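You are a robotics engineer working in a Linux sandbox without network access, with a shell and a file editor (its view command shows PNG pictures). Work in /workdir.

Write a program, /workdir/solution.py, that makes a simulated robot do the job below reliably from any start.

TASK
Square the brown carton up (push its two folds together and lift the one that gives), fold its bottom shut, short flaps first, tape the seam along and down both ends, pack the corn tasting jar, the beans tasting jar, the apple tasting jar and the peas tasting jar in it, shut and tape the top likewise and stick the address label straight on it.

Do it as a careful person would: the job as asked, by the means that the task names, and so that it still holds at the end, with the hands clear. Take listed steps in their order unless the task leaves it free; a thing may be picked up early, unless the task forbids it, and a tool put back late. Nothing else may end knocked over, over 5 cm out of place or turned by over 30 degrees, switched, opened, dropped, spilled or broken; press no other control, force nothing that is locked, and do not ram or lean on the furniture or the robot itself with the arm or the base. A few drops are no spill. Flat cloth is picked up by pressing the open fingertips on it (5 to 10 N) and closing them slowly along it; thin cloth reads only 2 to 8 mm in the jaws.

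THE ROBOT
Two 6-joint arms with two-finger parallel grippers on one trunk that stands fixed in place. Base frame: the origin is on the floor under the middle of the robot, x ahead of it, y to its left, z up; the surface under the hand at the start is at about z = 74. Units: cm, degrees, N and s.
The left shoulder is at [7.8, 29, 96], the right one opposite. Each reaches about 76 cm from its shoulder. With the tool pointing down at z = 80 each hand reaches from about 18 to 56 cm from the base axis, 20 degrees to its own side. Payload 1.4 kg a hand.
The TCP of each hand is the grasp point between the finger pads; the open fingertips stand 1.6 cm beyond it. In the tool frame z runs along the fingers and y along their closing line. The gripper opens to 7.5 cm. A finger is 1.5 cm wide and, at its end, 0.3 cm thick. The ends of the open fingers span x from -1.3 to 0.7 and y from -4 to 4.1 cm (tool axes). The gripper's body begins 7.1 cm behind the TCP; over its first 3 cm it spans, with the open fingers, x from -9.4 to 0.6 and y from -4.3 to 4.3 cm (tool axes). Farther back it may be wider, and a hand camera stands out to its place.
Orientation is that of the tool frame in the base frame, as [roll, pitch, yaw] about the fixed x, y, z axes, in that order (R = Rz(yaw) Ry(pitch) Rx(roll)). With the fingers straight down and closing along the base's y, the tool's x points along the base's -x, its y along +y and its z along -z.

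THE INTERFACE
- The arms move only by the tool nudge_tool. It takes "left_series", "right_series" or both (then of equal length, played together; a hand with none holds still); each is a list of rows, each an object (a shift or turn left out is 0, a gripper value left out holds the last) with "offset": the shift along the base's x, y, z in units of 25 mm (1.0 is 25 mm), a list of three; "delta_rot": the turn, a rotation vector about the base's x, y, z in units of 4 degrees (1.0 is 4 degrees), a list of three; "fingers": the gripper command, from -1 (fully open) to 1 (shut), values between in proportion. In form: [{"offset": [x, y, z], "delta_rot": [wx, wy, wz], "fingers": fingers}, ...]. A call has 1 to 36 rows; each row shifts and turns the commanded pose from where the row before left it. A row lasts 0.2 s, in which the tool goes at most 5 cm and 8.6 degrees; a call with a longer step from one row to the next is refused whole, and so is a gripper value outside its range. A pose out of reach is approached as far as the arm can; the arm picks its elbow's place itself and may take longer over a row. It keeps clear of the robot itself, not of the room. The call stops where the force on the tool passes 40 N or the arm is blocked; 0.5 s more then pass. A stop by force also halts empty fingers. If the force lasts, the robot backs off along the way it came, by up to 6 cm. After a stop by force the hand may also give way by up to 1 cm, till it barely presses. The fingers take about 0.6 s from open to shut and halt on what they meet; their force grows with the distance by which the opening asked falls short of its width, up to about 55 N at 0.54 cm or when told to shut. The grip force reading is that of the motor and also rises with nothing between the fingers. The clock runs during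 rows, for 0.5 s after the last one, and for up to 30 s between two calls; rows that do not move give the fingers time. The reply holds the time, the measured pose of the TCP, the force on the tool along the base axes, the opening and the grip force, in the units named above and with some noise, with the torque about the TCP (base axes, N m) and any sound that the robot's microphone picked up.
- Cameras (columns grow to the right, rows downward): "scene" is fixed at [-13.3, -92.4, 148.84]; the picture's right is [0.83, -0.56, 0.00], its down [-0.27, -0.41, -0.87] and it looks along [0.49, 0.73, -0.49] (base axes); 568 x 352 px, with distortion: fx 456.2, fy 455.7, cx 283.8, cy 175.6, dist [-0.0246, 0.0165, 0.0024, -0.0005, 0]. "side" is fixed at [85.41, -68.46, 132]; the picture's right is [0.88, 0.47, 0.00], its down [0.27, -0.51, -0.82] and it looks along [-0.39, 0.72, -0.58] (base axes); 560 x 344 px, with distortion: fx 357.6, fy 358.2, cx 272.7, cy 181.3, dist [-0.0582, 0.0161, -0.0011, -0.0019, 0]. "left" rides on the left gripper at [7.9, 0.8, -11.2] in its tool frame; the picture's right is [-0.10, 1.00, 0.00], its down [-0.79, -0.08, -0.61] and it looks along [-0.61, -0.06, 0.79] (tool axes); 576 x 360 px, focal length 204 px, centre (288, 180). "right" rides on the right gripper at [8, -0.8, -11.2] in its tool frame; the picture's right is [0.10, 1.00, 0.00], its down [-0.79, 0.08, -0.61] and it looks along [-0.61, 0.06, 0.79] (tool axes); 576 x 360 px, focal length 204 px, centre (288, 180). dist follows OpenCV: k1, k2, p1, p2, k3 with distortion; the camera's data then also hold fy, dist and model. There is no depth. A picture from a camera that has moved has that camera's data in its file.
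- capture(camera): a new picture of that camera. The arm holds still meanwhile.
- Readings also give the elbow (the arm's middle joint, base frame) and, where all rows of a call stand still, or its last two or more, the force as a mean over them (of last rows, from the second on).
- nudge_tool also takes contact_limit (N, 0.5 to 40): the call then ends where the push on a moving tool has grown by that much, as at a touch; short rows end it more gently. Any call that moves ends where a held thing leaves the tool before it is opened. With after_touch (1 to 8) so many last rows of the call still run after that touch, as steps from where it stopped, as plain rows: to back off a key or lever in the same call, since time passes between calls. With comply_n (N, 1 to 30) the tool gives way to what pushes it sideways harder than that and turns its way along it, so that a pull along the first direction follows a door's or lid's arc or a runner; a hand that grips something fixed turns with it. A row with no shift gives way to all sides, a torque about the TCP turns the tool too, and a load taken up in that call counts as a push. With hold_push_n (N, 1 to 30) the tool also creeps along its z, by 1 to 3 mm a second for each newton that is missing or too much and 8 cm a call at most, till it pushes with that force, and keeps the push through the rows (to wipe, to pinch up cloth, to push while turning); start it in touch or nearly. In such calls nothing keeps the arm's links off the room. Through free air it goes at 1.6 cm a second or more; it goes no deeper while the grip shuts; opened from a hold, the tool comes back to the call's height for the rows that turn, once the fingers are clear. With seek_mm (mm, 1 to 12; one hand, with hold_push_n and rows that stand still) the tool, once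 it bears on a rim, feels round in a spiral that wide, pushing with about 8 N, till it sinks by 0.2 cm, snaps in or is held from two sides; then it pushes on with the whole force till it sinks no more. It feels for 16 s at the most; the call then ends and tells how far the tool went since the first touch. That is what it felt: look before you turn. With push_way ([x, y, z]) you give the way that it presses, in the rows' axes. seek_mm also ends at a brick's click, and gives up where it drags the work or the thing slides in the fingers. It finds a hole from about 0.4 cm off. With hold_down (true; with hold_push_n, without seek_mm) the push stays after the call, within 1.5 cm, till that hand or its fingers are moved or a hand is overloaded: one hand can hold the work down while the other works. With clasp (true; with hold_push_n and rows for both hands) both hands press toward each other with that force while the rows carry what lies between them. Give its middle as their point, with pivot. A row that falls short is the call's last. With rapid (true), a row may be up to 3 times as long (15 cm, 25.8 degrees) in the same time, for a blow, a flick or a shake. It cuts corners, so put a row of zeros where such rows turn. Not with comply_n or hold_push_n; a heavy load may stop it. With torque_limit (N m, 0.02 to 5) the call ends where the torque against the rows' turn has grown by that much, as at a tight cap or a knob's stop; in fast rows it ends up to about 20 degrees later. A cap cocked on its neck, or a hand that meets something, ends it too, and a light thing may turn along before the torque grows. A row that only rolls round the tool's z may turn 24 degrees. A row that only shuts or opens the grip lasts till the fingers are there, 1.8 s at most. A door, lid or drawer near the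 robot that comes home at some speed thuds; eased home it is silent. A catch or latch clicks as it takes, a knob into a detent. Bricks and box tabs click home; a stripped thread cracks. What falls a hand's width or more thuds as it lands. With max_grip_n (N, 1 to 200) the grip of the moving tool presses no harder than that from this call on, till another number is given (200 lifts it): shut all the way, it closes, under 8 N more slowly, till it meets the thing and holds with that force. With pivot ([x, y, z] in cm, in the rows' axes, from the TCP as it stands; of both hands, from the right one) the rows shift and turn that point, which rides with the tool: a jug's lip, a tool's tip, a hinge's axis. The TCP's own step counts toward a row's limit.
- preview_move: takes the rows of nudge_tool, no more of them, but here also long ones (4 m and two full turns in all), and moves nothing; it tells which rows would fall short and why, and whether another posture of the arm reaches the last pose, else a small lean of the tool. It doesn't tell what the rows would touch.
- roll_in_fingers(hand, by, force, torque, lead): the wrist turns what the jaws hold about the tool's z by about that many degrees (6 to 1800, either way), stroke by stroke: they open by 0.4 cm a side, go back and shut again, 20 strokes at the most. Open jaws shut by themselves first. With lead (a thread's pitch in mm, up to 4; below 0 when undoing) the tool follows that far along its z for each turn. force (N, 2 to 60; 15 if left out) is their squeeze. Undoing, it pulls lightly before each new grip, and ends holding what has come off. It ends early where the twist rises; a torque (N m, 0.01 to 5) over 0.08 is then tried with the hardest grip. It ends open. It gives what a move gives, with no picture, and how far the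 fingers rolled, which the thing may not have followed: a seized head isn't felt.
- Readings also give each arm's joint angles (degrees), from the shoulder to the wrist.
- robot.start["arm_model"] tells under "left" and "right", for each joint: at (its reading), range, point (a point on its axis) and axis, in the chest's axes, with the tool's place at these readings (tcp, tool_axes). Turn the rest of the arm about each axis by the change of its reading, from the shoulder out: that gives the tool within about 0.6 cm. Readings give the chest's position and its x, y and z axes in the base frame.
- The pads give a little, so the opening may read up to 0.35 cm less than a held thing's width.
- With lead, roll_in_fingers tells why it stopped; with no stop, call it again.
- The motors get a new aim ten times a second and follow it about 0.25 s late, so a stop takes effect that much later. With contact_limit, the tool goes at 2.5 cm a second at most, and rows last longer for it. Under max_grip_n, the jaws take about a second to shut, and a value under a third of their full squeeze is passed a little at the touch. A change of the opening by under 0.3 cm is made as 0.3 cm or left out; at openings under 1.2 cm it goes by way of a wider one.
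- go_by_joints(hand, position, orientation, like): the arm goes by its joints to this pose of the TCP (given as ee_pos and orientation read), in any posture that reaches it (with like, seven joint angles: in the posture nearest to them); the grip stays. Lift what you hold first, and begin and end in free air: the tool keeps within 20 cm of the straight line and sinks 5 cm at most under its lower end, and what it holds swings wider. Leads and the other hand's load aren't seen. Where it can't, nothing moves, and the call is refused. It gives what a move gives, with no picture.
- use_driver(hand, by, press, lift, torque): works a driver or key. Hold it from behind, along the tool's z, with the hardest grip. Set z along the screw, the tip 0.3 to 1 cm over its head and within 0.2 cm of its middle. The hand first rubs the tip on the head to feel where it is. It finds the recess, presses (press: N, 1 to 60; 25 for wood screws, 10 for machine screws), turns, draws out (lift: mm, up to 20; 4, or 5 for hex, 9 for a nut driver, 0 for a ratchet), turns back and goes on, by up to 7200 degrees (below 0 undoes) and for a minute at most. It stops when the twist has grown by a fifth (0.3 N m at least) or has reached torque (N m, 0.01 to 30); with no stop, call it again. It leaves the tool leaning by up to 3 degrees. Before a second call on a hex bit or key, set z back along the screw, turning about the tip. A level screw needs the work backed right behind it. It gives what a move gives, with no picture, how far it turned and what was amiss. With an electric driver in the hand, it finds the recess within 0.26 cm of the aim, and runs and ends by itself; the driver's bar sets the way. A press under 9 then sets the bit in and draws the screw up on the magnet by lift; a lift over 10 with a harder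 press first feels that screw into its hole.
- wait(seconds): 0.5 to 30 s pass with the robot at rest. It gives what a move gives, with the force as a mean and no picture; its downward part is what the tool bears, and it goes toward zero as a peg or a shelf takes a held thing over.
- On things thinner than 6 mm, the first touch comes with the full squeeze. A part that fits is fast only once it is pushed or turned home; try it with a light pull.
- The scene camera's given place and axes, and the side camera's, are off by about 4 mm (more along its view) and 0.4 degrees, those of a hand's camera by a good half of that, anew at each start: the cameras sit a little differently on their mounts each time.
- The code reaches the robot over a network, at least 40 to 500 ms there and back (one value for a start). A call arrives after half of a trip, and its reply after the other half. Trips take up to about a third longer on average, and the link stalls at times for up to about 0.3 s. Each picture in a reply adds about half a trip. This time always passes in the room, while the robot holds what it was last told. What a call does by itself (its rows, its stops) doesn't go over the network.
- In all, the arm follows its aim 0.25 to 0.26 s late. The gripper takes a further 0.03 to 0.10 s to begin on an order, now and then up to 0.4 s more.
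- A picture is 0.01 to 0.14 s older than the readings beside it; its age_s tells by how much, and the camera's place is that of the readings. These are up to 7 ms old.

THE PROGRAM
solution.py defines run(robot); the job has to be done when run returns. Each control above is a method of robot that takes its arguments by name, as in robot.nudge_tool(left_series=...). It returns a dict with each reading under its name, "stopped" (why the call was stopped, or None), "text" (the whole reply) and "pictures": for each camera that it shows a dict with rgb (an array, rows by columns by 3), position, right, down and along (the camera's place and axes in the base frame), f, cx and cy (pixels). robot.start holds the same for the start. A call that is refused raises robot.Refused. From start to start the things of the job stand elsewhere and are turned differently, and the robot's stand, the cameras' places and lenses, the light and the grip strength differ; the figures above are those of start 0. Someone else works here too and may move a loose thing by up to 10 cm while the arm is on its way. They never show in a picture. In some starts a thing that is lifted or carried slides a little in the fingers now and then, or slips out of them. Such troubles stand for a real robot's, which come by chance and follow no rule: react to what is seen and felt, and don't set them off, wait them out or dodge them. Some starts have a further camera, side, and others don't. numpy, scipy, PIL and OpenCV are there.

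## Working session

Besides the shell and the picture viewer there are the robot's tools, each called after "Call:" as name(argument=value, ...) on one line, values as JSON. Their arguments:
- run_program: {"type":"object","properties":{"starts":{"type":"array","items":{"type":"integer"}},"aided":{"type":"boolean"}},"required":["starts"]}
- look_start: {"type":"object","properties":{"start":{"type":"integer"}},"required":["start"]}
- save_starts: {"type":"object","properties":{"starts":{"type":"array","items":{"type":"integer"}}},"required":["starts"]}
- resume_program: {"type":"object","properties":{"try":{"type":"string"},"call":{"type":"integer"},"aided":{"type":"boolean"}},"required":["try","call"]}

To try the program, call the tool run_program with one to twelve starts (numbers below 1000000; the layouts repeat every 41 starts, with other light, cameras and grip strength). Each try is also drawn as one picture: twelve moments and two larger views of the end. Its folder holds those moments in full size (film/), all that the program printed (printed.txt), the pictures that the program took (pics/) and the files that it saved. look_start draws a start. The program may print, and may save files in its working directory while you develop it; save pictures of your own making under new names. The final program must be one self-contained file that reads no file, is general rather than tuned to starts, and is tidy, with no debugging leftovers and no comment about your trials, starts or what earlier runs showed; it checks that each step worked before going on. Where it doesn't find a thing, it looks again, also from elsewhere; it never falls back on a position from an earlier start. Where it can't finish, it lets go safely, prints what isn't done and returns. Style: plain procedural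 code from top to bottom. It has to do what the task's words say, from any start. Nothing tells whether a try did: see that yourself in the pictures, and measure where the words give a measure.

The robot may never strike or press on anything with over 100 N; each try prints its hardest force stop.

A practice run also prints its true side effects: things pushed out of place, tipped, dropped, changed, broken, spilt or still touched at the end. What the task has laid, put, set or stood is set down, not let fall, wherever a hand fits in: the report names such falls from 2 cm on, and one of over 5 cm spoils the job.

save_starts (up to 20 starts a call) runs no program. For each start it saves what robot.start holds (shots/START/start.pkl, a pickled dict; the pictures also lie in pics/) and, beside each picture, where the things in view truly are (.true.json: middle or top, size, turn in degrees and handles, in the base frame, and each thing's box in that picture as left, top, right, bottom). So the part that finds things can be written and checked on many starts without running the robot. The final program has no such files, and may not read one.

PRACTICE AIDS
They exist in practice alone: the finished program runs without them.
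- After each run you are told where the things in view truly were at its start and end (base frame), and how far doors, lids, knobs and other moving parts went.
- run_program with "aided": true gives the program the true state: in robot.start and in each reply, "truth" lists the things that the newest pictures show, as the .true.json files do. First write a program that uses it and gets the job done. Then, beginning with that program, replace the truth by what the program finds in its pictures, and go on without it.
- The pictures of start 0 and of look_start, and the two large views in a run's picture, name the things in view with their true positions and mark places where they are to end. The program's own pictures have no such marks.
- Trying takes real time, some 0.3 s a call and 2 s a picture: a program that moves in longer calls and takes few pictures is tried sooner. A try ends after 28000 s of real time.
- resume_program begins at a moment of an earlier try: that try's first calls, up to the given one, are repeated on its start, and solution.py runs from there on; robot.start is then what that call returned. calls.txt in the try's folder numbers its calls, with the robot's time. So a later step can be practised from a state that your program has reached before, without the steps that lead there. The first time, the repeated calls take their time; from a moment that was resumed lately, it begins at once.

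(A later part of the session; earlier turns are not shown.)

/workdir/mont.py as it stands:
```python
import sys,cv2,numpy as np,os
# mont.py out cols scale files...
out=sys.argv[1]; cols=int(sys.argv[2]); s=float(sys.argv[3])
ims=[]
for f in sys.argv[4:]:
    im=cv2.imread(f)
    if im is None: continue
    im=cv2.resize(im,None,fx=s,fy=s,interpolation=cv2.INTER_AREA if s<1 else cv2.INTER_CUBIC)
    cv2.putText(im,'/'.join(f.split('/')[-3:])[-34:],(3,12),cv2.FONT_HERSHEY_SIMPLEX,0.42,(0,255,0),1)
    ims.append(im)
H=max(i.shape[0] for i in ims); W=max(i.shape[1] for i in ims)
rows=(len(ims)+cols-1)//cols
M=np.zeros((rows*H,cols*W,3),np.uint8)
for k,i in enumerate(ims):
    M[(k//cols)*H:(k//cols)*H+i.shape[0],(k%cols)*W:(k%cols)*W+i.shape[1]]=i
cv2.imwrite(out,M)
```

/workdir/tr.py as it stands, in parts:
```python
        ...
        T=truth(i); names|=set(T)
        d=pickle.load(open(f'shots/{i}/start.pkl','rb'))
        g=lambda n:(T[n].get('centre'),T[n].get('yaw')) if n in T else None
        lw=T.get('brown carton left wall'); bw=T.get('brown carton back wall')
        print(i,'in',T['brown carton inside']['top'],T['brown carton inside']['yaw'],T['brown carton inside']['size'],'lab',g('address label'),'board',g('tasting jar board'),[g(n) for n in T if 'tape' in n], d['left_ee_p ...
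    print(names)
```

```bash
cd /workdir; ls -R runs/003_start0 | head -40; cat runs/003_start0/calls.txt; cut -c1-400 runs/003_start0/printed.txt | grep -v '^left_\|chest' | head -60
```

```text
runs/003_start0:
calls.txt
film
film.png
pics
printed.txt
solution.py

runs/003_start0/film:
00_0s.png
01_0s.png
02_5s.png
03_5s.png
04_5s.png
05_5s.png
06_10s.png
07_10s.png
08_10s.png
09_10s.png
10_10s.png
11_10s.png

runs/003_start0/pics:
000_left.json
000_left.png
000_right.json
000_right.png
000_scene.json
000_scene.png
000_side.json
000_side.png
006_right.json
006_right.png
009_right.json
009_right.png
010_scene.json
010_scene.png
1 3.2 s nudge_tool
2 4.3 s nudge_tool
3 5.4 s nudge_tool
4 6.4 s nudge_tool
5 6.6 s capture
6 6.8 s preview_move
7 9.4 s nudge_tool
8 9.6 s capture
9 9.8 s capture
/workdir/runs/003_start0 ['.link', 'solution.py', 'printed.txt', 'pics'] ['Refused', 'start']
[{'name': 'corn tasting jar', 'centre': [47.7, 7.6, 77.9], 'size': [5.2, 5.2, 6.2], 'yaw': 75.0, 'tilt': 0, 'foot_top_z': [74.8, 81.0]}, {'name': 'brown carton inside', 'top': [49.9, -12.7, 81.1], 'size': [17.8, 12.3], 'yaw': -87.0}, {'name': 'beans tasting jar', 'centre': [50.0, 16.2, 77.9], 'size': [5.2, 5.2, 6.2], 'yaw': 75.0, 'tilt': 0, 'foot_top_z': [74.8, 81.0]}, {'name': 'apple tasting jar'
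2.422016143798828 clock: 3.2
right_ee_pos: [32.05, -41.61, 102.44]
right_orientation: [-179.9, 0.0, -180.0]
right_force: [-2.6, 0.5, -1.5]
right_wrist_torque: [-0.01, 0.0, -0.01]
right_grip_width: 7.51
right_grip_force: 0.1
right_joint angles: [-20.8, 12.7, 0.0, 80.3, 87.0, 90.1, -20.8]
right_elbow: [13.3, -32.81, 121.81]
right joints allow a turn about the tool's z of: [150.0, -100.0]
0.756450891494751 4.3 [32.07, -41.61, 102.45] [-179.9, 0.0, 179.9] [-1.8, 0.7, -0.3]
0.7945976257324219 5.4 [32.07, -41.61, 102.45] [-179.9, 0.0, 179.9] [-0.9, -0.1, -0.7]
0.9579198360443115 6.4 [32.07, -41.61, 102.45] [-179.9, 0.0, 179.9] [-0.8, 0.8, -1.0]
0.4220542907714844 taken ['stopped', 'text', 'taken', 'truth', 'pictures'] [{'name': 'corn tasting jar', 'centre': [47.7, 7.6, 77.9], 'size': [5.2, 5.2, 6.2], 'yaw': 75.0, 'tilt': 0, 'foot_top_z': [74.8, 81.0]}, {'name': 'brown carton inside', 'top': [49.9, -12.7, 81.1], 'size': [17.8, 12.3], 'yaw': -87.0}, {'name': 'beans tasting jar', 'centre': [50.0, 16.2, 77.9], 'size': [5.2, 5.2, 6.2], 'yaw':
{'stopped': None, 'text': 'right hand would fall short: row 1 (row 1: joint 4 at its end (1 is at the shoulder); short by 48.2 cm and 0.0 degrees; no clear posture reaches the last pose from here)', 'right hand would fall short': 'row 1 (row 1: joint 4 at its end (1 is at the shoulder); short by 48.2 cm and 0.0 degrees; no clear posture reaches the last pose from here)', 'truth': [{'name': 'corn t
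clock: 9.4
right_ee_pos: [41.91, -49.13, 92.6]
right_orientation: [180.0, -0.2, 180.0]
right_force: [-3.6, 0.9, -1.6]
right_wrist_torque: [0.0, -0.01, -0.04]
right_grip_width: 7.51
right_grip_force: 0.1
right_joint angles: [-25.3, 41.6, 0.0, 60.2, 78.4, 90.1, -25.4]
right_elbow: [23.59, -38.39, 115.79]
right joints allow a turn about the tool's z of: [150.0, -90.0]
```

View /workdir/runs/003_start0/film.png

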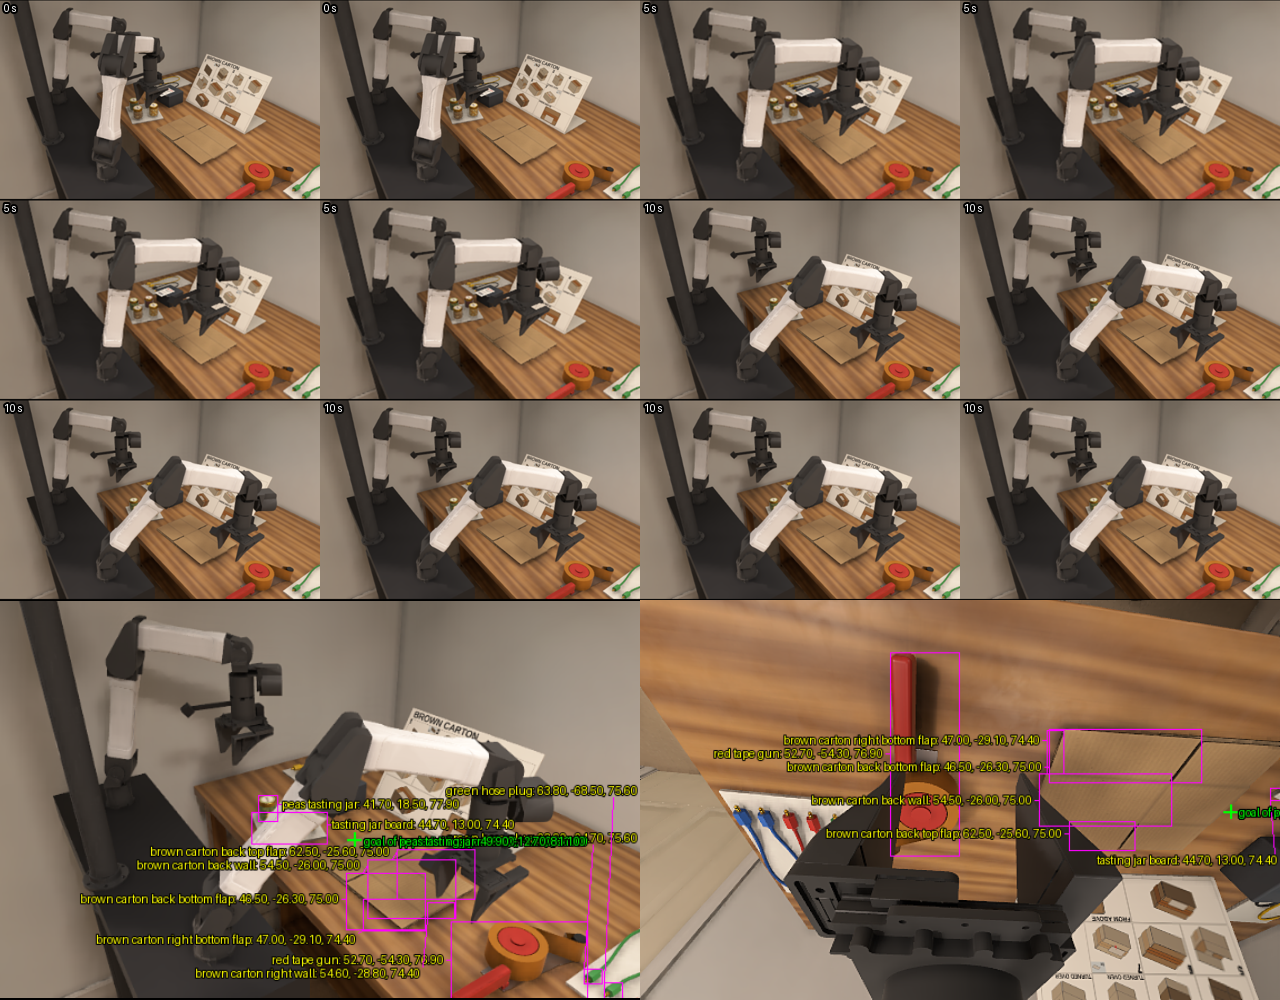

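```bash
cd /workdir; cat > kin.py <<'E'
import numpy as np
from scipy.spatial.transform import Rotation as Rot
D=np.pi/180
def rx(a): return Rot.from_rotvec([a*D,0,0]).as_matrix()
def ry(a): return Rot.from_rotvec([0,a*D,0]).as_matrix()
def rz(a): return Rot.from_rotvec([0,0,a*D]).as_matrix()
DOWN=np.diag([-1.,1,-1])
def tool(yaw=0,pitch=0,roll=0):
    "fingers down, spun by roll about the vertical, leaned forward by pitch, all headed by yaw"
    return rz(yaw)@ry(-pitch)@rz(roll)@DOWN
def fk_model(m,q):
    T=np.array(m['tcp']); R=np.array(m['tool_axes']).T
    pts=[np.array(p,float) for p in m['point']]
    for j in range(6,-1,-1):
        ax=np.array(m['axis'][j])
        if not ax.any(): continue
        M=Rot.from_rotvec(ax/np.linalg.norm(ax)*(q[j]-m['at'][j])*D).as_matrix()
        p=np.array(m['point'][j])
        T=p+M@(T-p); R=M@R
        for k in range(j+1,7): pts[k]=p+M@(pts[k]-p)
    return T+[0,0,96],R,[p+[0,0,96] for p in pts]
LIM=np.array([[-148,173],[-88,118],[2,175],[-88,88],[2,178],[-118,118]],float)
L1,L2,L3,L4,OFF=26.405,25.22,7.40,16.63,4.41
def ik(h,p,R):
    "joint angles (6) and margin to the limits in degrees; None if too far"
    s=1 if h=='right' else -1
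    W=np.asarray(p)-L4*R[:,2]-OFF*R[:,0]
    d=W-np.array([6,-30*s,96])
    az=np.arctan2(d[1],d[0])
    u=np.array([np.cos(az),np.sin(az),0]); n=np.array([-u[1],u[0],0])
    z=R[:,2]
    zp=z-n*(z@n); zp/=np.linalg.norm(zp)
    P5=d-L3*zp
    r=P5@u-2.0; hh=P5[2]
    dist=np.hypot(r,hh)
    c=(dist**2-L1**2-L2**2)/(2*L1*L2)
    if c>1: return None,-(dist-L1-L2)*5-1
    bend=np.arccos(max(c,-1))
    a1=np.arctan2(r,hh)-np.arctan2(L2*np.sin(bend),L1+L2*np.cos(bend))
    q2=a1/D; q4=bend/D+13.75
    pit=np.arctan2(zp@u,zp[2])/D%360
    q5=pit-q2-q4
    lean=np.arcsin(np.clip(z@n,-1,1))/D
    x0=np.cross(n,zp); y0=np.cross(z,x0)
    rol=np.arctan2(R[:,0]@y0,R[:,0]@x0)/D
    q=np.array([s*az/D,q2,q4,q5,90+s*lean*LS,s*rol])
    mg=min((q-LIM[:,0]).min(),(LIM[:,1]-q).min(),bend/D-8)
    return q,mg
LS=1
if __name__=='__main__':
    import pickle
    d=pickle.load(open('shots/0/start.pkl','rb'))
    for h in ['left','right']:
        m=d['arm_model'][h]
        for q in [m['at'],[10,30,0,80,40,60,50],[-20,50,0,60,-20,130,-100]]:
            p,R,_=fk_model(m,q)
            print(h,q,np.round(ik(h,p,R)[0],1))
E
python3 kin.py
```

```text
left [28.29, 11.0, 0.0, 90.05, 78.88, 89.79, 28.14] [28.3 11.  90.  78.9 90.2 28.1]
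left [10, 30, 0, 80, 40, 60, 50] [ 10.  30.  80.  40. 120.  50.]
left [-20, 50, 0, 60, -20, 130, -100] [ -20.   50.   60.  -20.   50. -100.]
right [34.22, 21.41, 0.0, 83.5, 74.94, 89.8, 34.15] [34.2 21.4 83.5 74.9 90.2 34.1]
right [10, 30, 0, 80, 40, 60, 50] [ 10.  30.  80.  40. 120.  50.]
right [-20, 50, 0, 60, -20, 130, -100] [ -20.   50.   60.  -20.   50. -100.]
```

```bash
cd /workdir; sed -i 's/^LS=1/LS=-1/' kin.py; python3 kin.py | head -3; cat > lib.py <<'E'
import numpy as np, time, pickle, cv2
from kin import *
np.set_printoptions(precision=2,suppress=True,linewidth=160)
S={'robot':None,'r':None,'cmd':{},'n':0}
def init(robot):
    S['robot']=robot; S['r']=robot.start
    if 'left_ee_pos' not in robot.start: S['r']=robot.wait(seconds=0.5)
    for h in ('left','right'): S['cmd'][h]=pose(h)
def pose(h,r=None):
    r=r or S['r']
    return np.array(r[h+'_ee_pos']), Rot.from_euler('xyz', r[h+'_orientation'], degrees=True).as_matrix()
def force(h): return np.array(S['r'][h+'_force'])
def path(start,ways,step,turn):
    out=[]; p0,R0=start
    for p,R in ways:
        p=p0 if p is None else np.asarray(p,float); R=R0 if R is None else R
        w=Rot.from_matrix(R@R0.T).as_rotvec()
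        n=max(1,int(np.ceil(max(np.linalg.norm(p-p0)/step,np.linalg.norm(w)/D/turn)-1e-6)))
        for k in range(1,n+1): out.append((p0+(p-p0)*k/n,Rot.from_rotvec(w*k/n).as_matrix()@R0))
        p0,R0=p,R
    return out
def play(paths,fingers=None,**kw):
    "paths: hand -> list of poses, one a row"
    fingers=fingers or {}
    n=max(len(v) for v in paths.values())
    for a in range(0,n,36):
        args={}
        for h,v in paths.items():
            rows=[]; p0,R0=S['cmd'][h]
            for k in range(a,min(n,a+36)):
                p,R=v[min(k,len(v)-1)]
                row={'offset':((p-p0)/2.5).tolist(),'delta_rot':(Rot.from_matrix(R@R0.T).as_rotvec()/D/4).tolist()}
                if h in fingers: row['fingers']=float(fingers[h])
                rows.append(row); p0,R0=p,R
            args[h+'_series']=rows; S['cmd'][h]=(p0,R0)
        S['r']=S['robot'].nudge_tool(**args,**kw)
        if S['r']['stopped']:
            print('STOP',S['r']['clock'],S['r']['stopped'])
            for h in paths: S['cmd'][h]=pose(h)
            break
    return S['r']
def go(h,*ways,step=3.0,turn=8.0,f=None,**kw):
    return play({h:path(S['cmd'][h],ways,step,turn)},{h:f} if f is not None else None,**kw)
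def both(lw,rw,step=3.0,turn=8.0,f=None,**kw):
    return play({'left':path(S['cmd']['left'],lw,step,turn),'right':path(S['cmd']['right'],rw,step,turn)},f,**kw)
def grip(h,f,n=4,**kw):
    return play({h:[S['cmd'][h]]*n},{h:f},**kw)
def cap(c):
    r=S['robot'].capture(camera=c); S['truth']={t['name'].replace('brown carton ',''):t for t in r.get('truth',[])}
    return r['pictures'][c]
def truth():
    return {t['name'].replace('brown carton ',''):t for t in S['r'].get('truth',[])}
def show(tag,h):
    p,R=pose(h); c,Rc=S['cmd'][h]
    print(tag,h,'t',S['r']['clock'],'p',p,'err',p-c,Rot.from_matrix(R@Rc.T).as_rotvec()/D,'F',force(h),'w',S['r'][h+'_grip_width'],S['r'][h+'_grip_force'])
E
cat > solution.py <<'E'
import sys; sys.path.insert(0,'/workdir')
from lib import *
def run(robot):
    init(robot)
    h='right'
    for p,R in [([32,-45,98],tool()),([54,-54,92],tool(-25,15)),([58,-56,86],tool(-25,25)),([50,-44,84],tool(-25,15,-60)),([48,-58,84],tool(-30,10,80)),([52,-38,90],tool(-10,30,-80)),([50,-20,100],tool(10,60)),([52,-10,96],tool(10,70))]:
        print(ik(h,p,R))
        go(h,(p,R)); show('',h); cap(h)
    go(h,([32,-25,98],tool()))
    h='left'
    for p,R in [([45,16,92],tool(-15,10)),([55,16,88],tool(-15,30)),([52,14,86],tool(-5,60))]:
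        print(ik(h,p,R))
        go(h,(p,R)); show('',h); cap(h)
E
```

```text
left [28.29, 11.0, 0.0, 90.05, 78.88, 89.79, 28.14] [28.3 11.  90.  78.9 89.8 28.1]
left [10, 30, 0, 80, 40, 60, 50] [10. 30. 80. 40. 60. 50.]
left [-20, 50, 0, 60, -20, 130, -100] [ -20.   50.   60.  -20.  130. -100.]
```

Call:
run_program(starts=[0])

```text
start 0: the program ran to its end; ended at 32 s after 23 calls; force stops 0; side effects: none; picture: runs/004_start0/film.png
truly, at the start (base frame, cm): corn tasting jar middle [47.7, 7.6, 77.9], turned 75.0 degrees; brown carton inside top [49.9, -12.7, 81.1], turned -87.0 degrees; beans tasting jar middle [50.0, 16.2, 77.9], turned 75.0 degrees; apple tasting jar middle [39.4, 9.8, 77.9], turned 75.0 degrees; peas tasting jar middle [41.7, 18.5, 77.9], turned 75.0 degrees; address label middle [60.7, 15.8, 81.5], turned -85.0 degrees; brown carton left bottom flap middle [46.2, -10.1, 74.8], turned to 0.0 degrees (shut 90.0, open 0.0); brown carton front bottom flap middle [45.9, -12.9, 74.2], turned to 0.0 degrees (shut 90.0, open 0.0); tasting jar board middle [44.7, 13.0, 74.4], turned 75.0 degrees; brown carton left wall middle [53.8, -9.7, 74.8], turned to 2.0 degrees (shut 90.0, open 0.0); brown carton back bottom flap middle [46.5, -26.3, 75.0], turned to 0.0 degrees (shut 90.0, open 0.0); brown carton right bottom flap middle [47.0, -29.1, 74.4], turned to -0.0 degrees (shut 90.0, open 0.0); brown carton back wall middle [54.5, -26.0, 75.0], turned to 178.0 degrees (shut 90.0, open 0.0); brown carton left top flap middle [61.4, -9.4, 74.8], turned to 0.0 degrees (shut 90.0, open 0.0); brown carton right wall middle [54.6, -28.8, 74.4], turned to 2.0 degrees (shut 90.0, open 0.0); brown carton front top flap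 middle [61.9, -12.2, 74.2], turned to 0.0 degrees (shut 90.0, open 0.0)
truly, at the end (base frame, cm): brown carton middle [53.9, -12.5, 74.2], turned -87.0 degrees; corn tasting jar middle [47.7, 7.6, 77.9], turned 75.0 degrees; brown carton inside top [49.9, -12.7, 81.1], turned -87.0 degrees; beans tasting jar middle [50.0, 16.2, 77.9], turned 75.0 degrees; apple tasting jar middle [39.4, 9.8, 77.9], turned 75.0 degrees; peas tasting jar middle [41.7, 18.5, 77.9], turned 75.0 degrees; address label middle [60.7, 15.8, 81.5], turned -85.0 degrees; tasting jar board middle [44.7, 13.0, 74.4], turned 75.0 degrees; label feeder middle [64.0, 16.1, 77.7], turned -85.0 degrees; black hose plug middle [64.4, 29.9, 75.6], turned -37.0 degrees; black hose plug middle [64.4, 33.7, 75.6], turned 36.0 degrees; brown carton left wall middle [53.8, -9.7, 74.8], turned to 2.0 degrees (shut 90.0, open 0.0); brown carton left bottom flap middle [46.2, -10.1, 74.8], turned to 0.0 degrees (shut 90.0, open 0.0); brown carton left top flap middle [61.4, -9.4, 74.8], turned to 0.0 degrees (shut 90.0, open 0.0); yellow hose plug middle [64.5, 37.5, 75.6], turned -14.0 degrees; brown carton back bottom flap middle [46.5, -26.3, 75.0], turned to 0.0 degrees (shut 90.0, open 0.0)
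truly, parts that move: brown carton left bottom flap turns from 90 (shut) to 0 (open) degrees: 0 at the start, 0 to 0 on the way, 0 at the end; brown carton front bottom flap turns from 90 (shut) to 0 (open) degrees: 0 at the start, 0 to 0 on the way, 0 at the end; brown carton left wall turns from 90 (shut) to 0 (open) degrees: 2 at the start, 2 to 2 on the way, 2 at the end; brown carton back bottom flap turns from 90 (shut) to 0 (open) degrees: 0 at the start, 0 to 0 on the way, 0 at the end; brown carton right bottom flap turns from 90 (shut) to 0 (open) degrees: -0 at the start, -0 to -0 on the way, -0 at the end; brown carton back wall turns from 90 (shut) to 0 (open) degrees: 178 at the start, 178 to 178 on the way, 178 at the end; brown carton left top flap turns from 90 (shut) to 0 (open) degrees: 0 at the start, 0 to 0 on the way, 0 at the end; brown carton right wall turns from 90 (shut) to 0 (open) degrees: 2 at the start, 2 to 2 on the way, 2 at the end
(array([-26.26,  14.68,  87.96,  77.36,  90.  , -26.26]), np.float64(10.642822468922617))
 right t 3.0 p [ 31.87 -44.87  97.89] err [-0.13  0.13 -0.11] [-0.3 -0.1 -0.1] F [-2.2  0.5 -1. ] w 7.51 0.1
(None, np.float64(-11.435233235782277))
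 right t 5.7 p [ 51.32 -52.95  92.54] err [-2.68  1.05  0.54] [0.05 0.85 2.82] F [-0.7  1.4  1. ] w 7.51 0.0
(None, np.float64(-1.9242060302792154))
 right t 7.2 p [ 55.36 -54.83  86.38] err [-2.64  1.17  0.38] [-0.15  1.48  2.67] F [ 3.5 -1.6  0.4] w 7.51 0.0
(array([-22.26,  37.89,  86.9 ,  40.23,  90.71,  62.65]), np.float64(47.77462184036618))
 right t 9.7 p [ 47.33 -43.1   84.3 ] err [-2.67  0.9   0.3 ] [0.72 0.23 2.73] F [-1.5  0.3 -0.3] w 7.51 0.0
(array([-28.7 ,  50.15,  65.31,  54.54,  90.23, -78.72]), np.float64(33.462777142894225))
 right t 14.2 p [ 45.24 -56.78  84.5 ] err [-2.76  1.22  0.5 ] [-1.    1.51  2.16] F [ 3.5 -1.6  0.7] w 7.51 0.1
(array([-16.19,  22.49, 102.64,  25.01,  86.91,  74.63]), np.float64(43.36540409392322))
 right t 18.6 p [ 49.2  -37.    90.38] err [-2.8   1.    0.38] [-0.12  0.02  3.12] F [-0.3  0.9 -0.2] w 7.51 0.0
(array([ 13.84,   0.41, 118.43,   1.22,  93.33,   1.92]), np.float64(56.57480419231557))
 right t 22.1 p [ 47.14 -19.04 100.4 ] err [-2.86  0.96  0.4 ] [-1.99  1.    1.48] F [1.9 0.4 0.2] w 7.51 0.1
(array([ 28.67,  13.52, 121.75, -24.26, 107.5 ,   6.59]), np.float64(53.246755458118884))
 right t 23.8 p [49.1  -8.94 96.52] err [-2.9   1.06  0.52] [-2.65  1.1   1.32] F [-0.9 -1.2  0.4] w 7.51 0.1
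(array([19.59, 33.16, 74.4 , 62.47, 90.8 ,  4.52]), np.float64(25.52503083021115))
 left t 28.3 p [44.86 16.   91.9 ] err [-0.14  0.   -0.1 ] [-0.1   0.03  0.18] F [-3.1  1.  -0.5] w 7.51 0.1
(array([16.04, 37.92, 79.17, 32.92, 90.52,  0.9 ]), np.float64(55.07801229099741))
 left t 30.0 p [54.87 15.97 88.08] err [-0.13 -0.03  0.08] [-0.01  0.31  0.25] F [-2.6  0.6  0.4] w 7.51 0.0
(array([ 23.81,  24.67, 124.64, -27.93, 106.22,   9.67]), np.float64(50.3639779806296))
 left t 31.6 p [51.96 13.92 85.99] err [-0.04 -0.08 -0.01] [-0.08  0.21 -0.27] F [ 0.6 -0.3 -0.7] w 7.51 0.1
```

```bash
cd /workdir; ls runs/004_start0/pics/*.png | tr '\n' ' '; python3 mont.py tmp/a.png 3 1.1 $(ls runs/004_start0/pics/*.png | grep -v 000_)
```

```text
runs/004_start0/pics/000_left.png runs/004_start0/pics/000_right.png runs/004_start0/pics/000_scene.png runs/004_start0/pics/000_side.png runs/004_start0/pics/002_right.png runs/004_start0/pics/005_right.png runs/004_start0/pics/007_right.png runs/004_start0/pics/009_right.png runs/004_start0/pics/012_right.png runs/004_start0/pics/014_right.png runs/004_start0/pics/017_right.png runs/004_start0/pics/019_right.png runs/004_start0/pics/023_left.png runs/004_start0/pics/025_left.png runs/004_start0/pics/027_left.png 
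```

View /workdir/tmp/a.png

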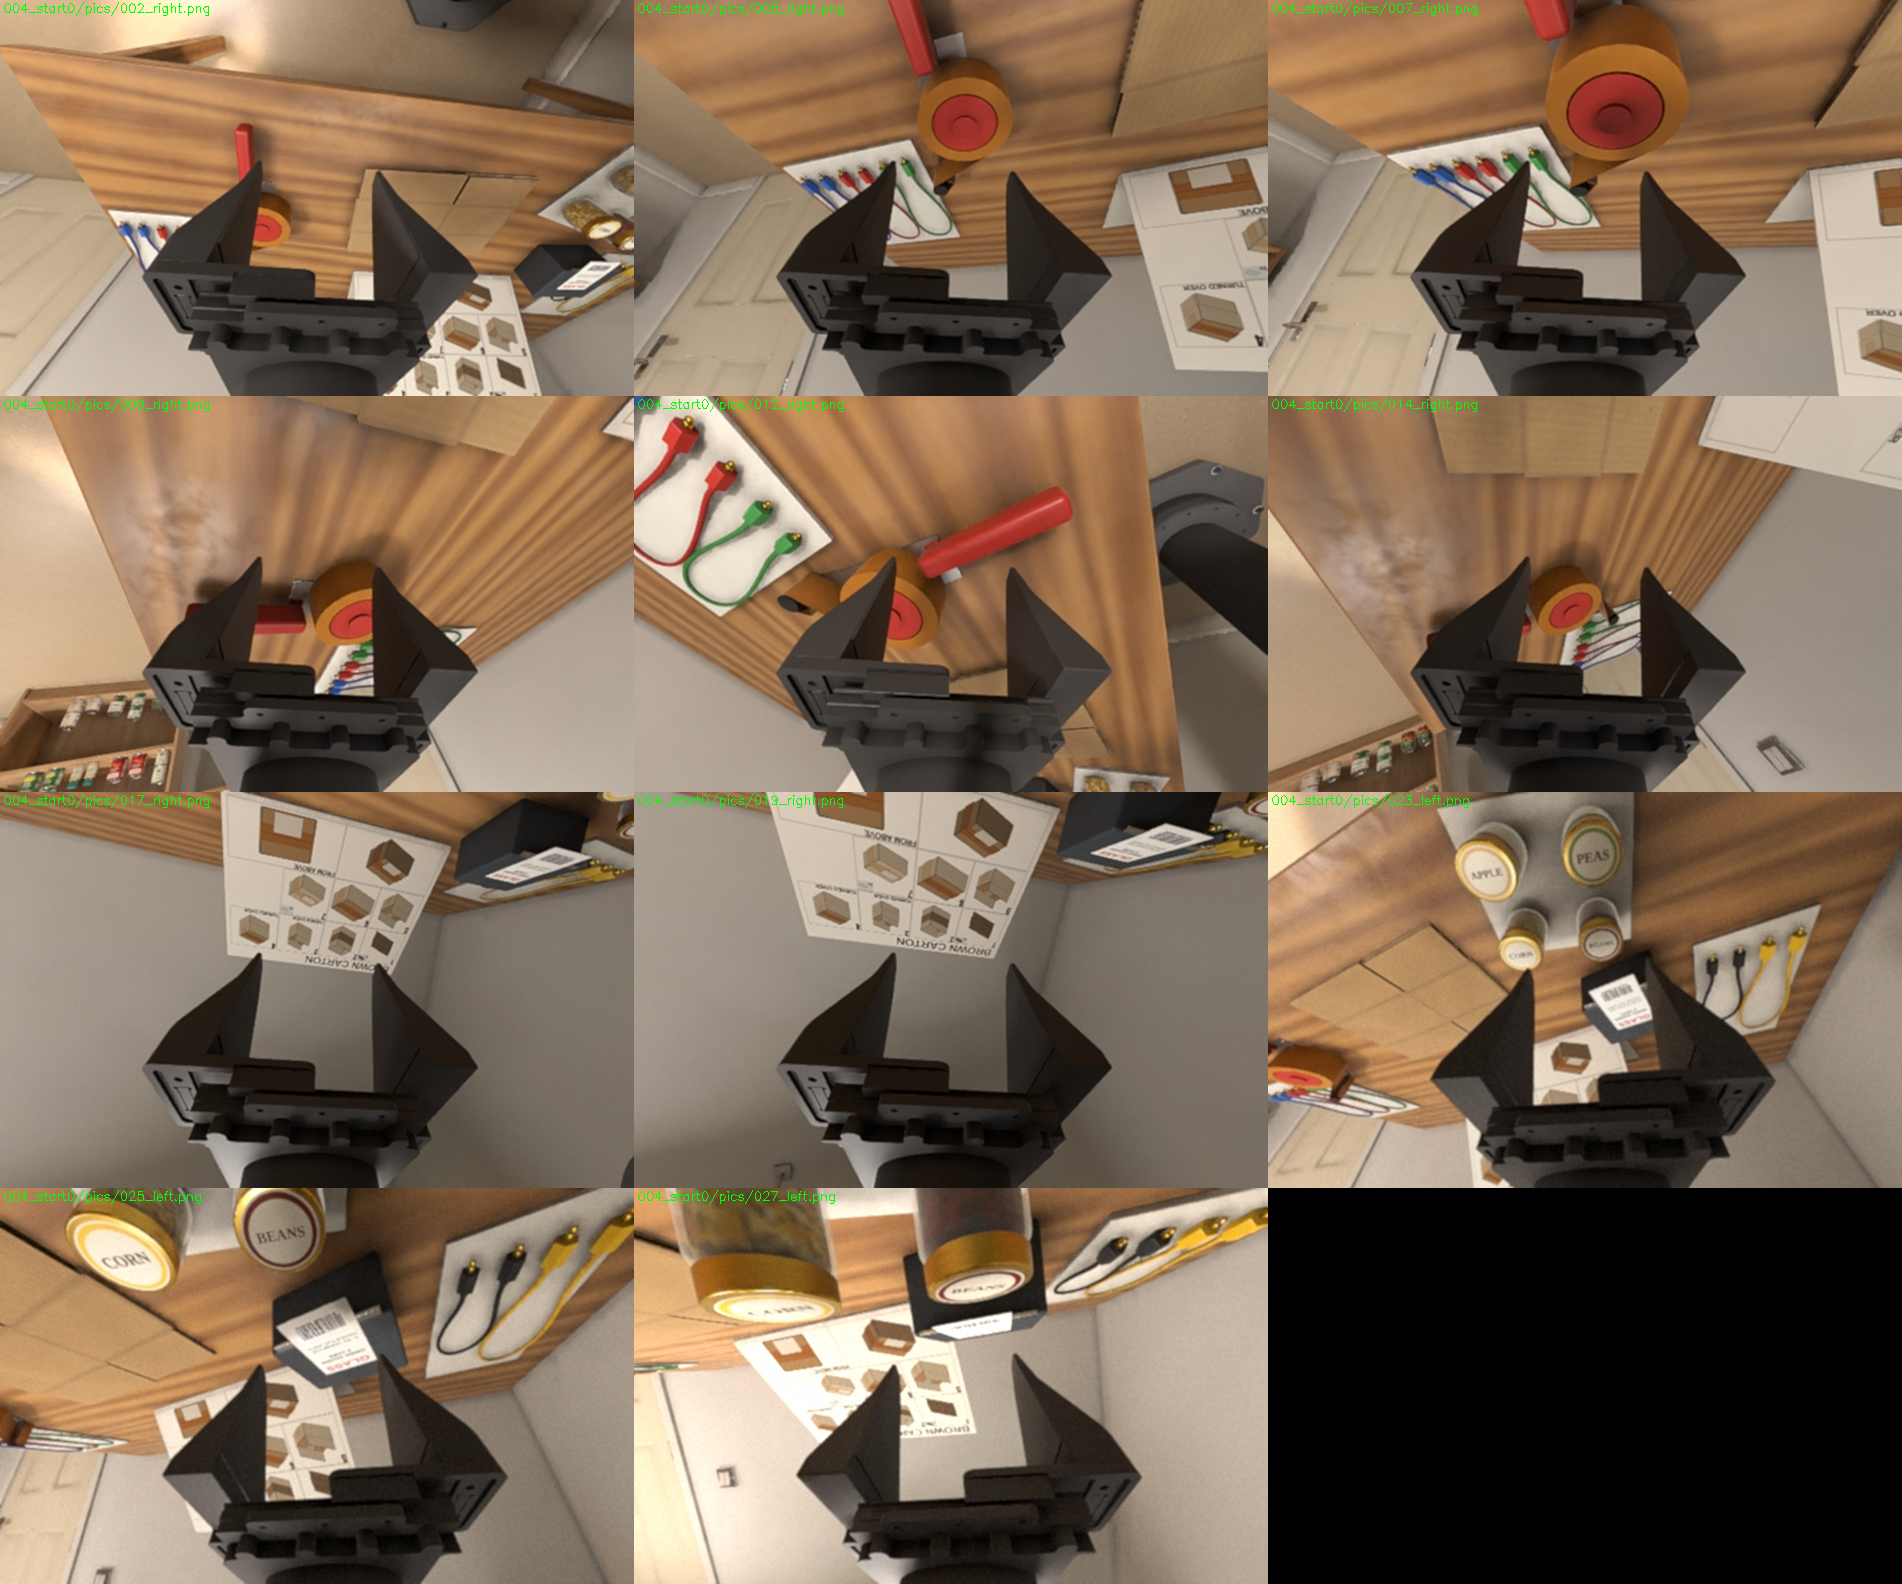

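```bash
cd /workdir; python3 - <<'E'
import cv2,numpy as np
L=[('runs/004_start0/pics/012_right.png',110,70,410,250),('shots/0/pics/000_scene.png',400,255,568,352),('shots/16/pics/000_scene.png',85,170,215,300),('shots/32/pics/000_scene.png',110,215,240,345),('shots/13/pics/000_scene.png',100,225,230,352),('shots/6/pics/000_scene.png',50,75,180,190),('shots/27/pics/000_scene.png',225,270,385,352),('shots/14/pics/000_scene.png',300,255,430,352),('shots/29/pics/000_scene.png',85,180,200,300)]
M=np.zeros((3*440,3*600,3),np.uint8)
for k,(f,a,b,c,d) in enumerate(L):
    im=cv2.imread(f)[b:d,a:c]; s=min(600/im.shape[1],440/im.shape[0])
    im=cv2.resize(im,None,fx=s,fy=s,interpolation=cv2.INTER_CUBIC)[:440,:600]
    M[k//3*440:k//3*440+im.shape[0],k%3*600:k%3*600+im.shape[1]]=im
cv2.imwrite('tmp/a.png',M)
E
```

```text
(no output)
```

View /workdir/tmp/a.png

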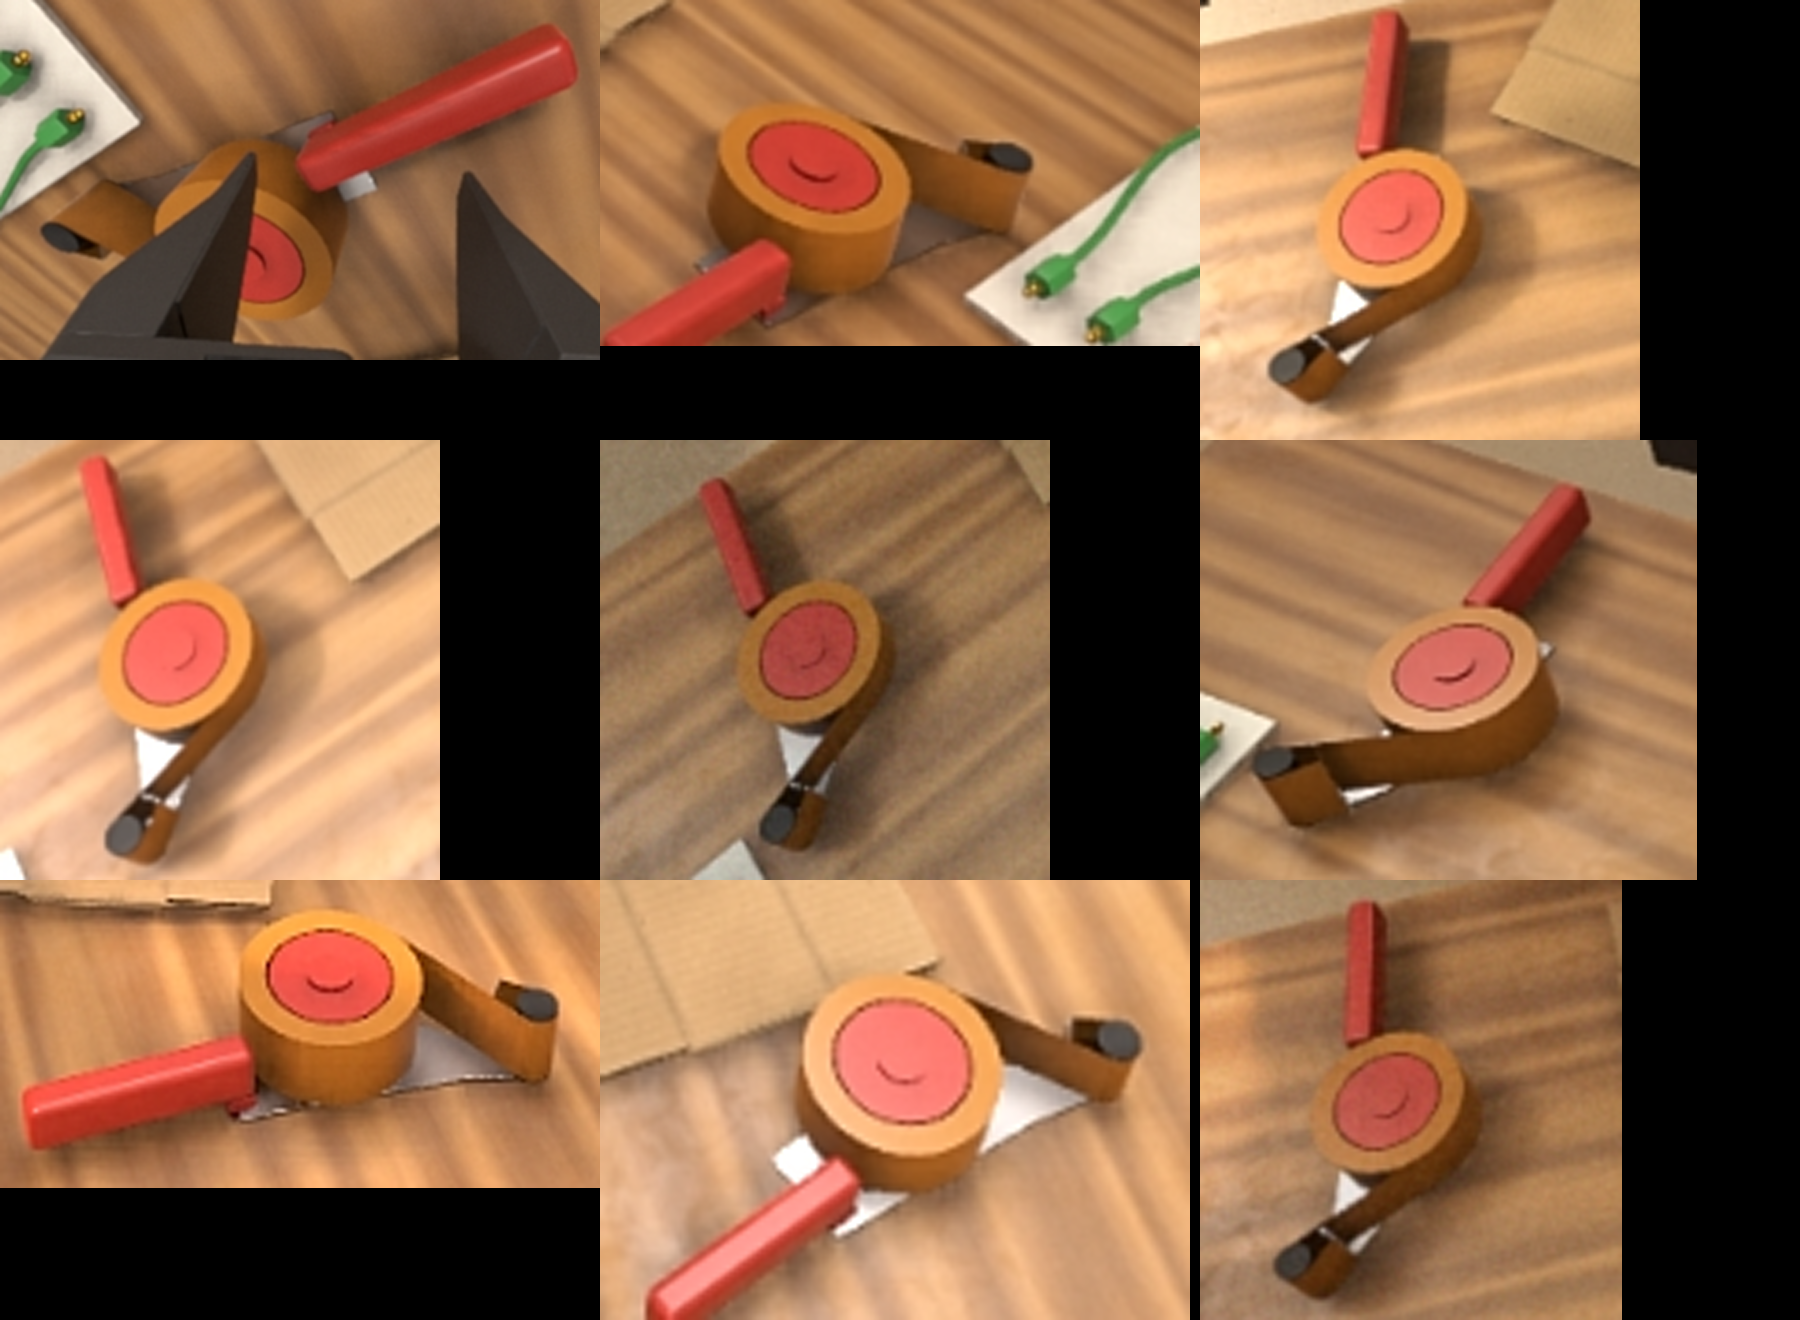

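```bash
cd /workdir; cat > vis.py <<'E'
import numpy as np,cv2,json,pickle
def load(f):
    p=json.load(open(f.replace('.png','.json')))
    p={k:(np.array(v) if isinstance(v,list) else v) for k,v in p.items()}
    p['rgb']=cv2.imread(f)[:,:,::-1].copy(); return p
def project(p,X):
    X=np.asarray(X,float)-p['position']
    z=X@p['along']; x=X@p['right']/z; y=X@p['down']/z
    if 'dist' in p:
        k1,k2,p1,p2,k3=p['dist']; r2=np.minimum(x*x+y*y,1.5); s=1+r2*(k1+r2*(k2+r2*k3))
        x,y=x*s+2*p1*x*y+p2*(r2+2*x*x),y*s+p1*(r2+2*y*y)+2*p2*x*y
    u=np.stack([p['cx']+p['f']*x,p['cy']+p.get('fy',p['f'])*y],-1)
    u[z<=0.5]=-1e4
    return u
def ray(p,u):
    u=np.asarray(u,float)
    K=np.array([[p['f'],0,p['cx']],[0,p.get('fy',p['f']),p['cy']],[0,0,1]])
    n=cv2.undistortPoints(u.reshape(-1,1,2),K,np.array(p.get('dist',np.zeros(5)),float)).reshape(u.shape)
    return n[...,:1]*p['right']+n[...,1:]*p['down']+p['along']
def onplane(p,u,z):
    d=ray(p,u); return p['position']+d*((z-p['position'][2])/d[...,2:])
def ortho(p,z,x0=10,x1=90,y0=-75,y1=50,s=4):
    xs=x1-(np.arange(int((x1-x0)*s))+.5)/s; ys=y1-(np.arange(int((y1-y0)*s))+.5)/s
    X=np.stack(np.broadcast_arrays(xs[:,None],ys[None,:],z),-1)
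    u=project(p,X).astype(np.float32)
    return cv2.remap(p['rgb'],u[...,0],u[...,1],cv2.INTER_LINEAR)
E
python3 - <<'E'
from vis import *
ims=[]
for i in [0,1,5,6,10,13,16,19,20,21,30,33,34,36,37,39]:
    d=pickle.load(open(f'shots/{i}/start.pkl','rb'))
    P=d['pictures']; s=3.8
    best=max(['scene','side'],key=lambda c:-P[c]['along'][2]+0.3*(P[c]['position'][0]>40))
    o=ortho(P[best],74.5,0,90,s=s); o2=ortho(P['side' if best=='scene' else 'scene'],74.5,0,90,s=s)
    m=o.sum(2)==0; o[m]=o2[m]
    o=o[:,:,::-1].copy()
    for x in range(0,91,10): cv2.line(o,(0,int((90-x)*s)),(8 if x%50 else 999,int((90-x)*s)),(255,255,0),1)
    cv2.line(o,(int(50*s),0),(int(50*s),999),(255,255,0),1)
    for y in (30,-30): cv2.circle(o,(int((50-y)*s),int(84*s)),int(48*s),(0,255,0),1)
    cv2.putText(o,str(i),(3,14),0,0.6,(0,255,0),2); ims.append(o)
cv2.imwrite('tmp/a.png',np.vstack([np.hstack(ims[k:k+4]) for k in range(0,16,4)]))
E
```

```text
(no output)
```

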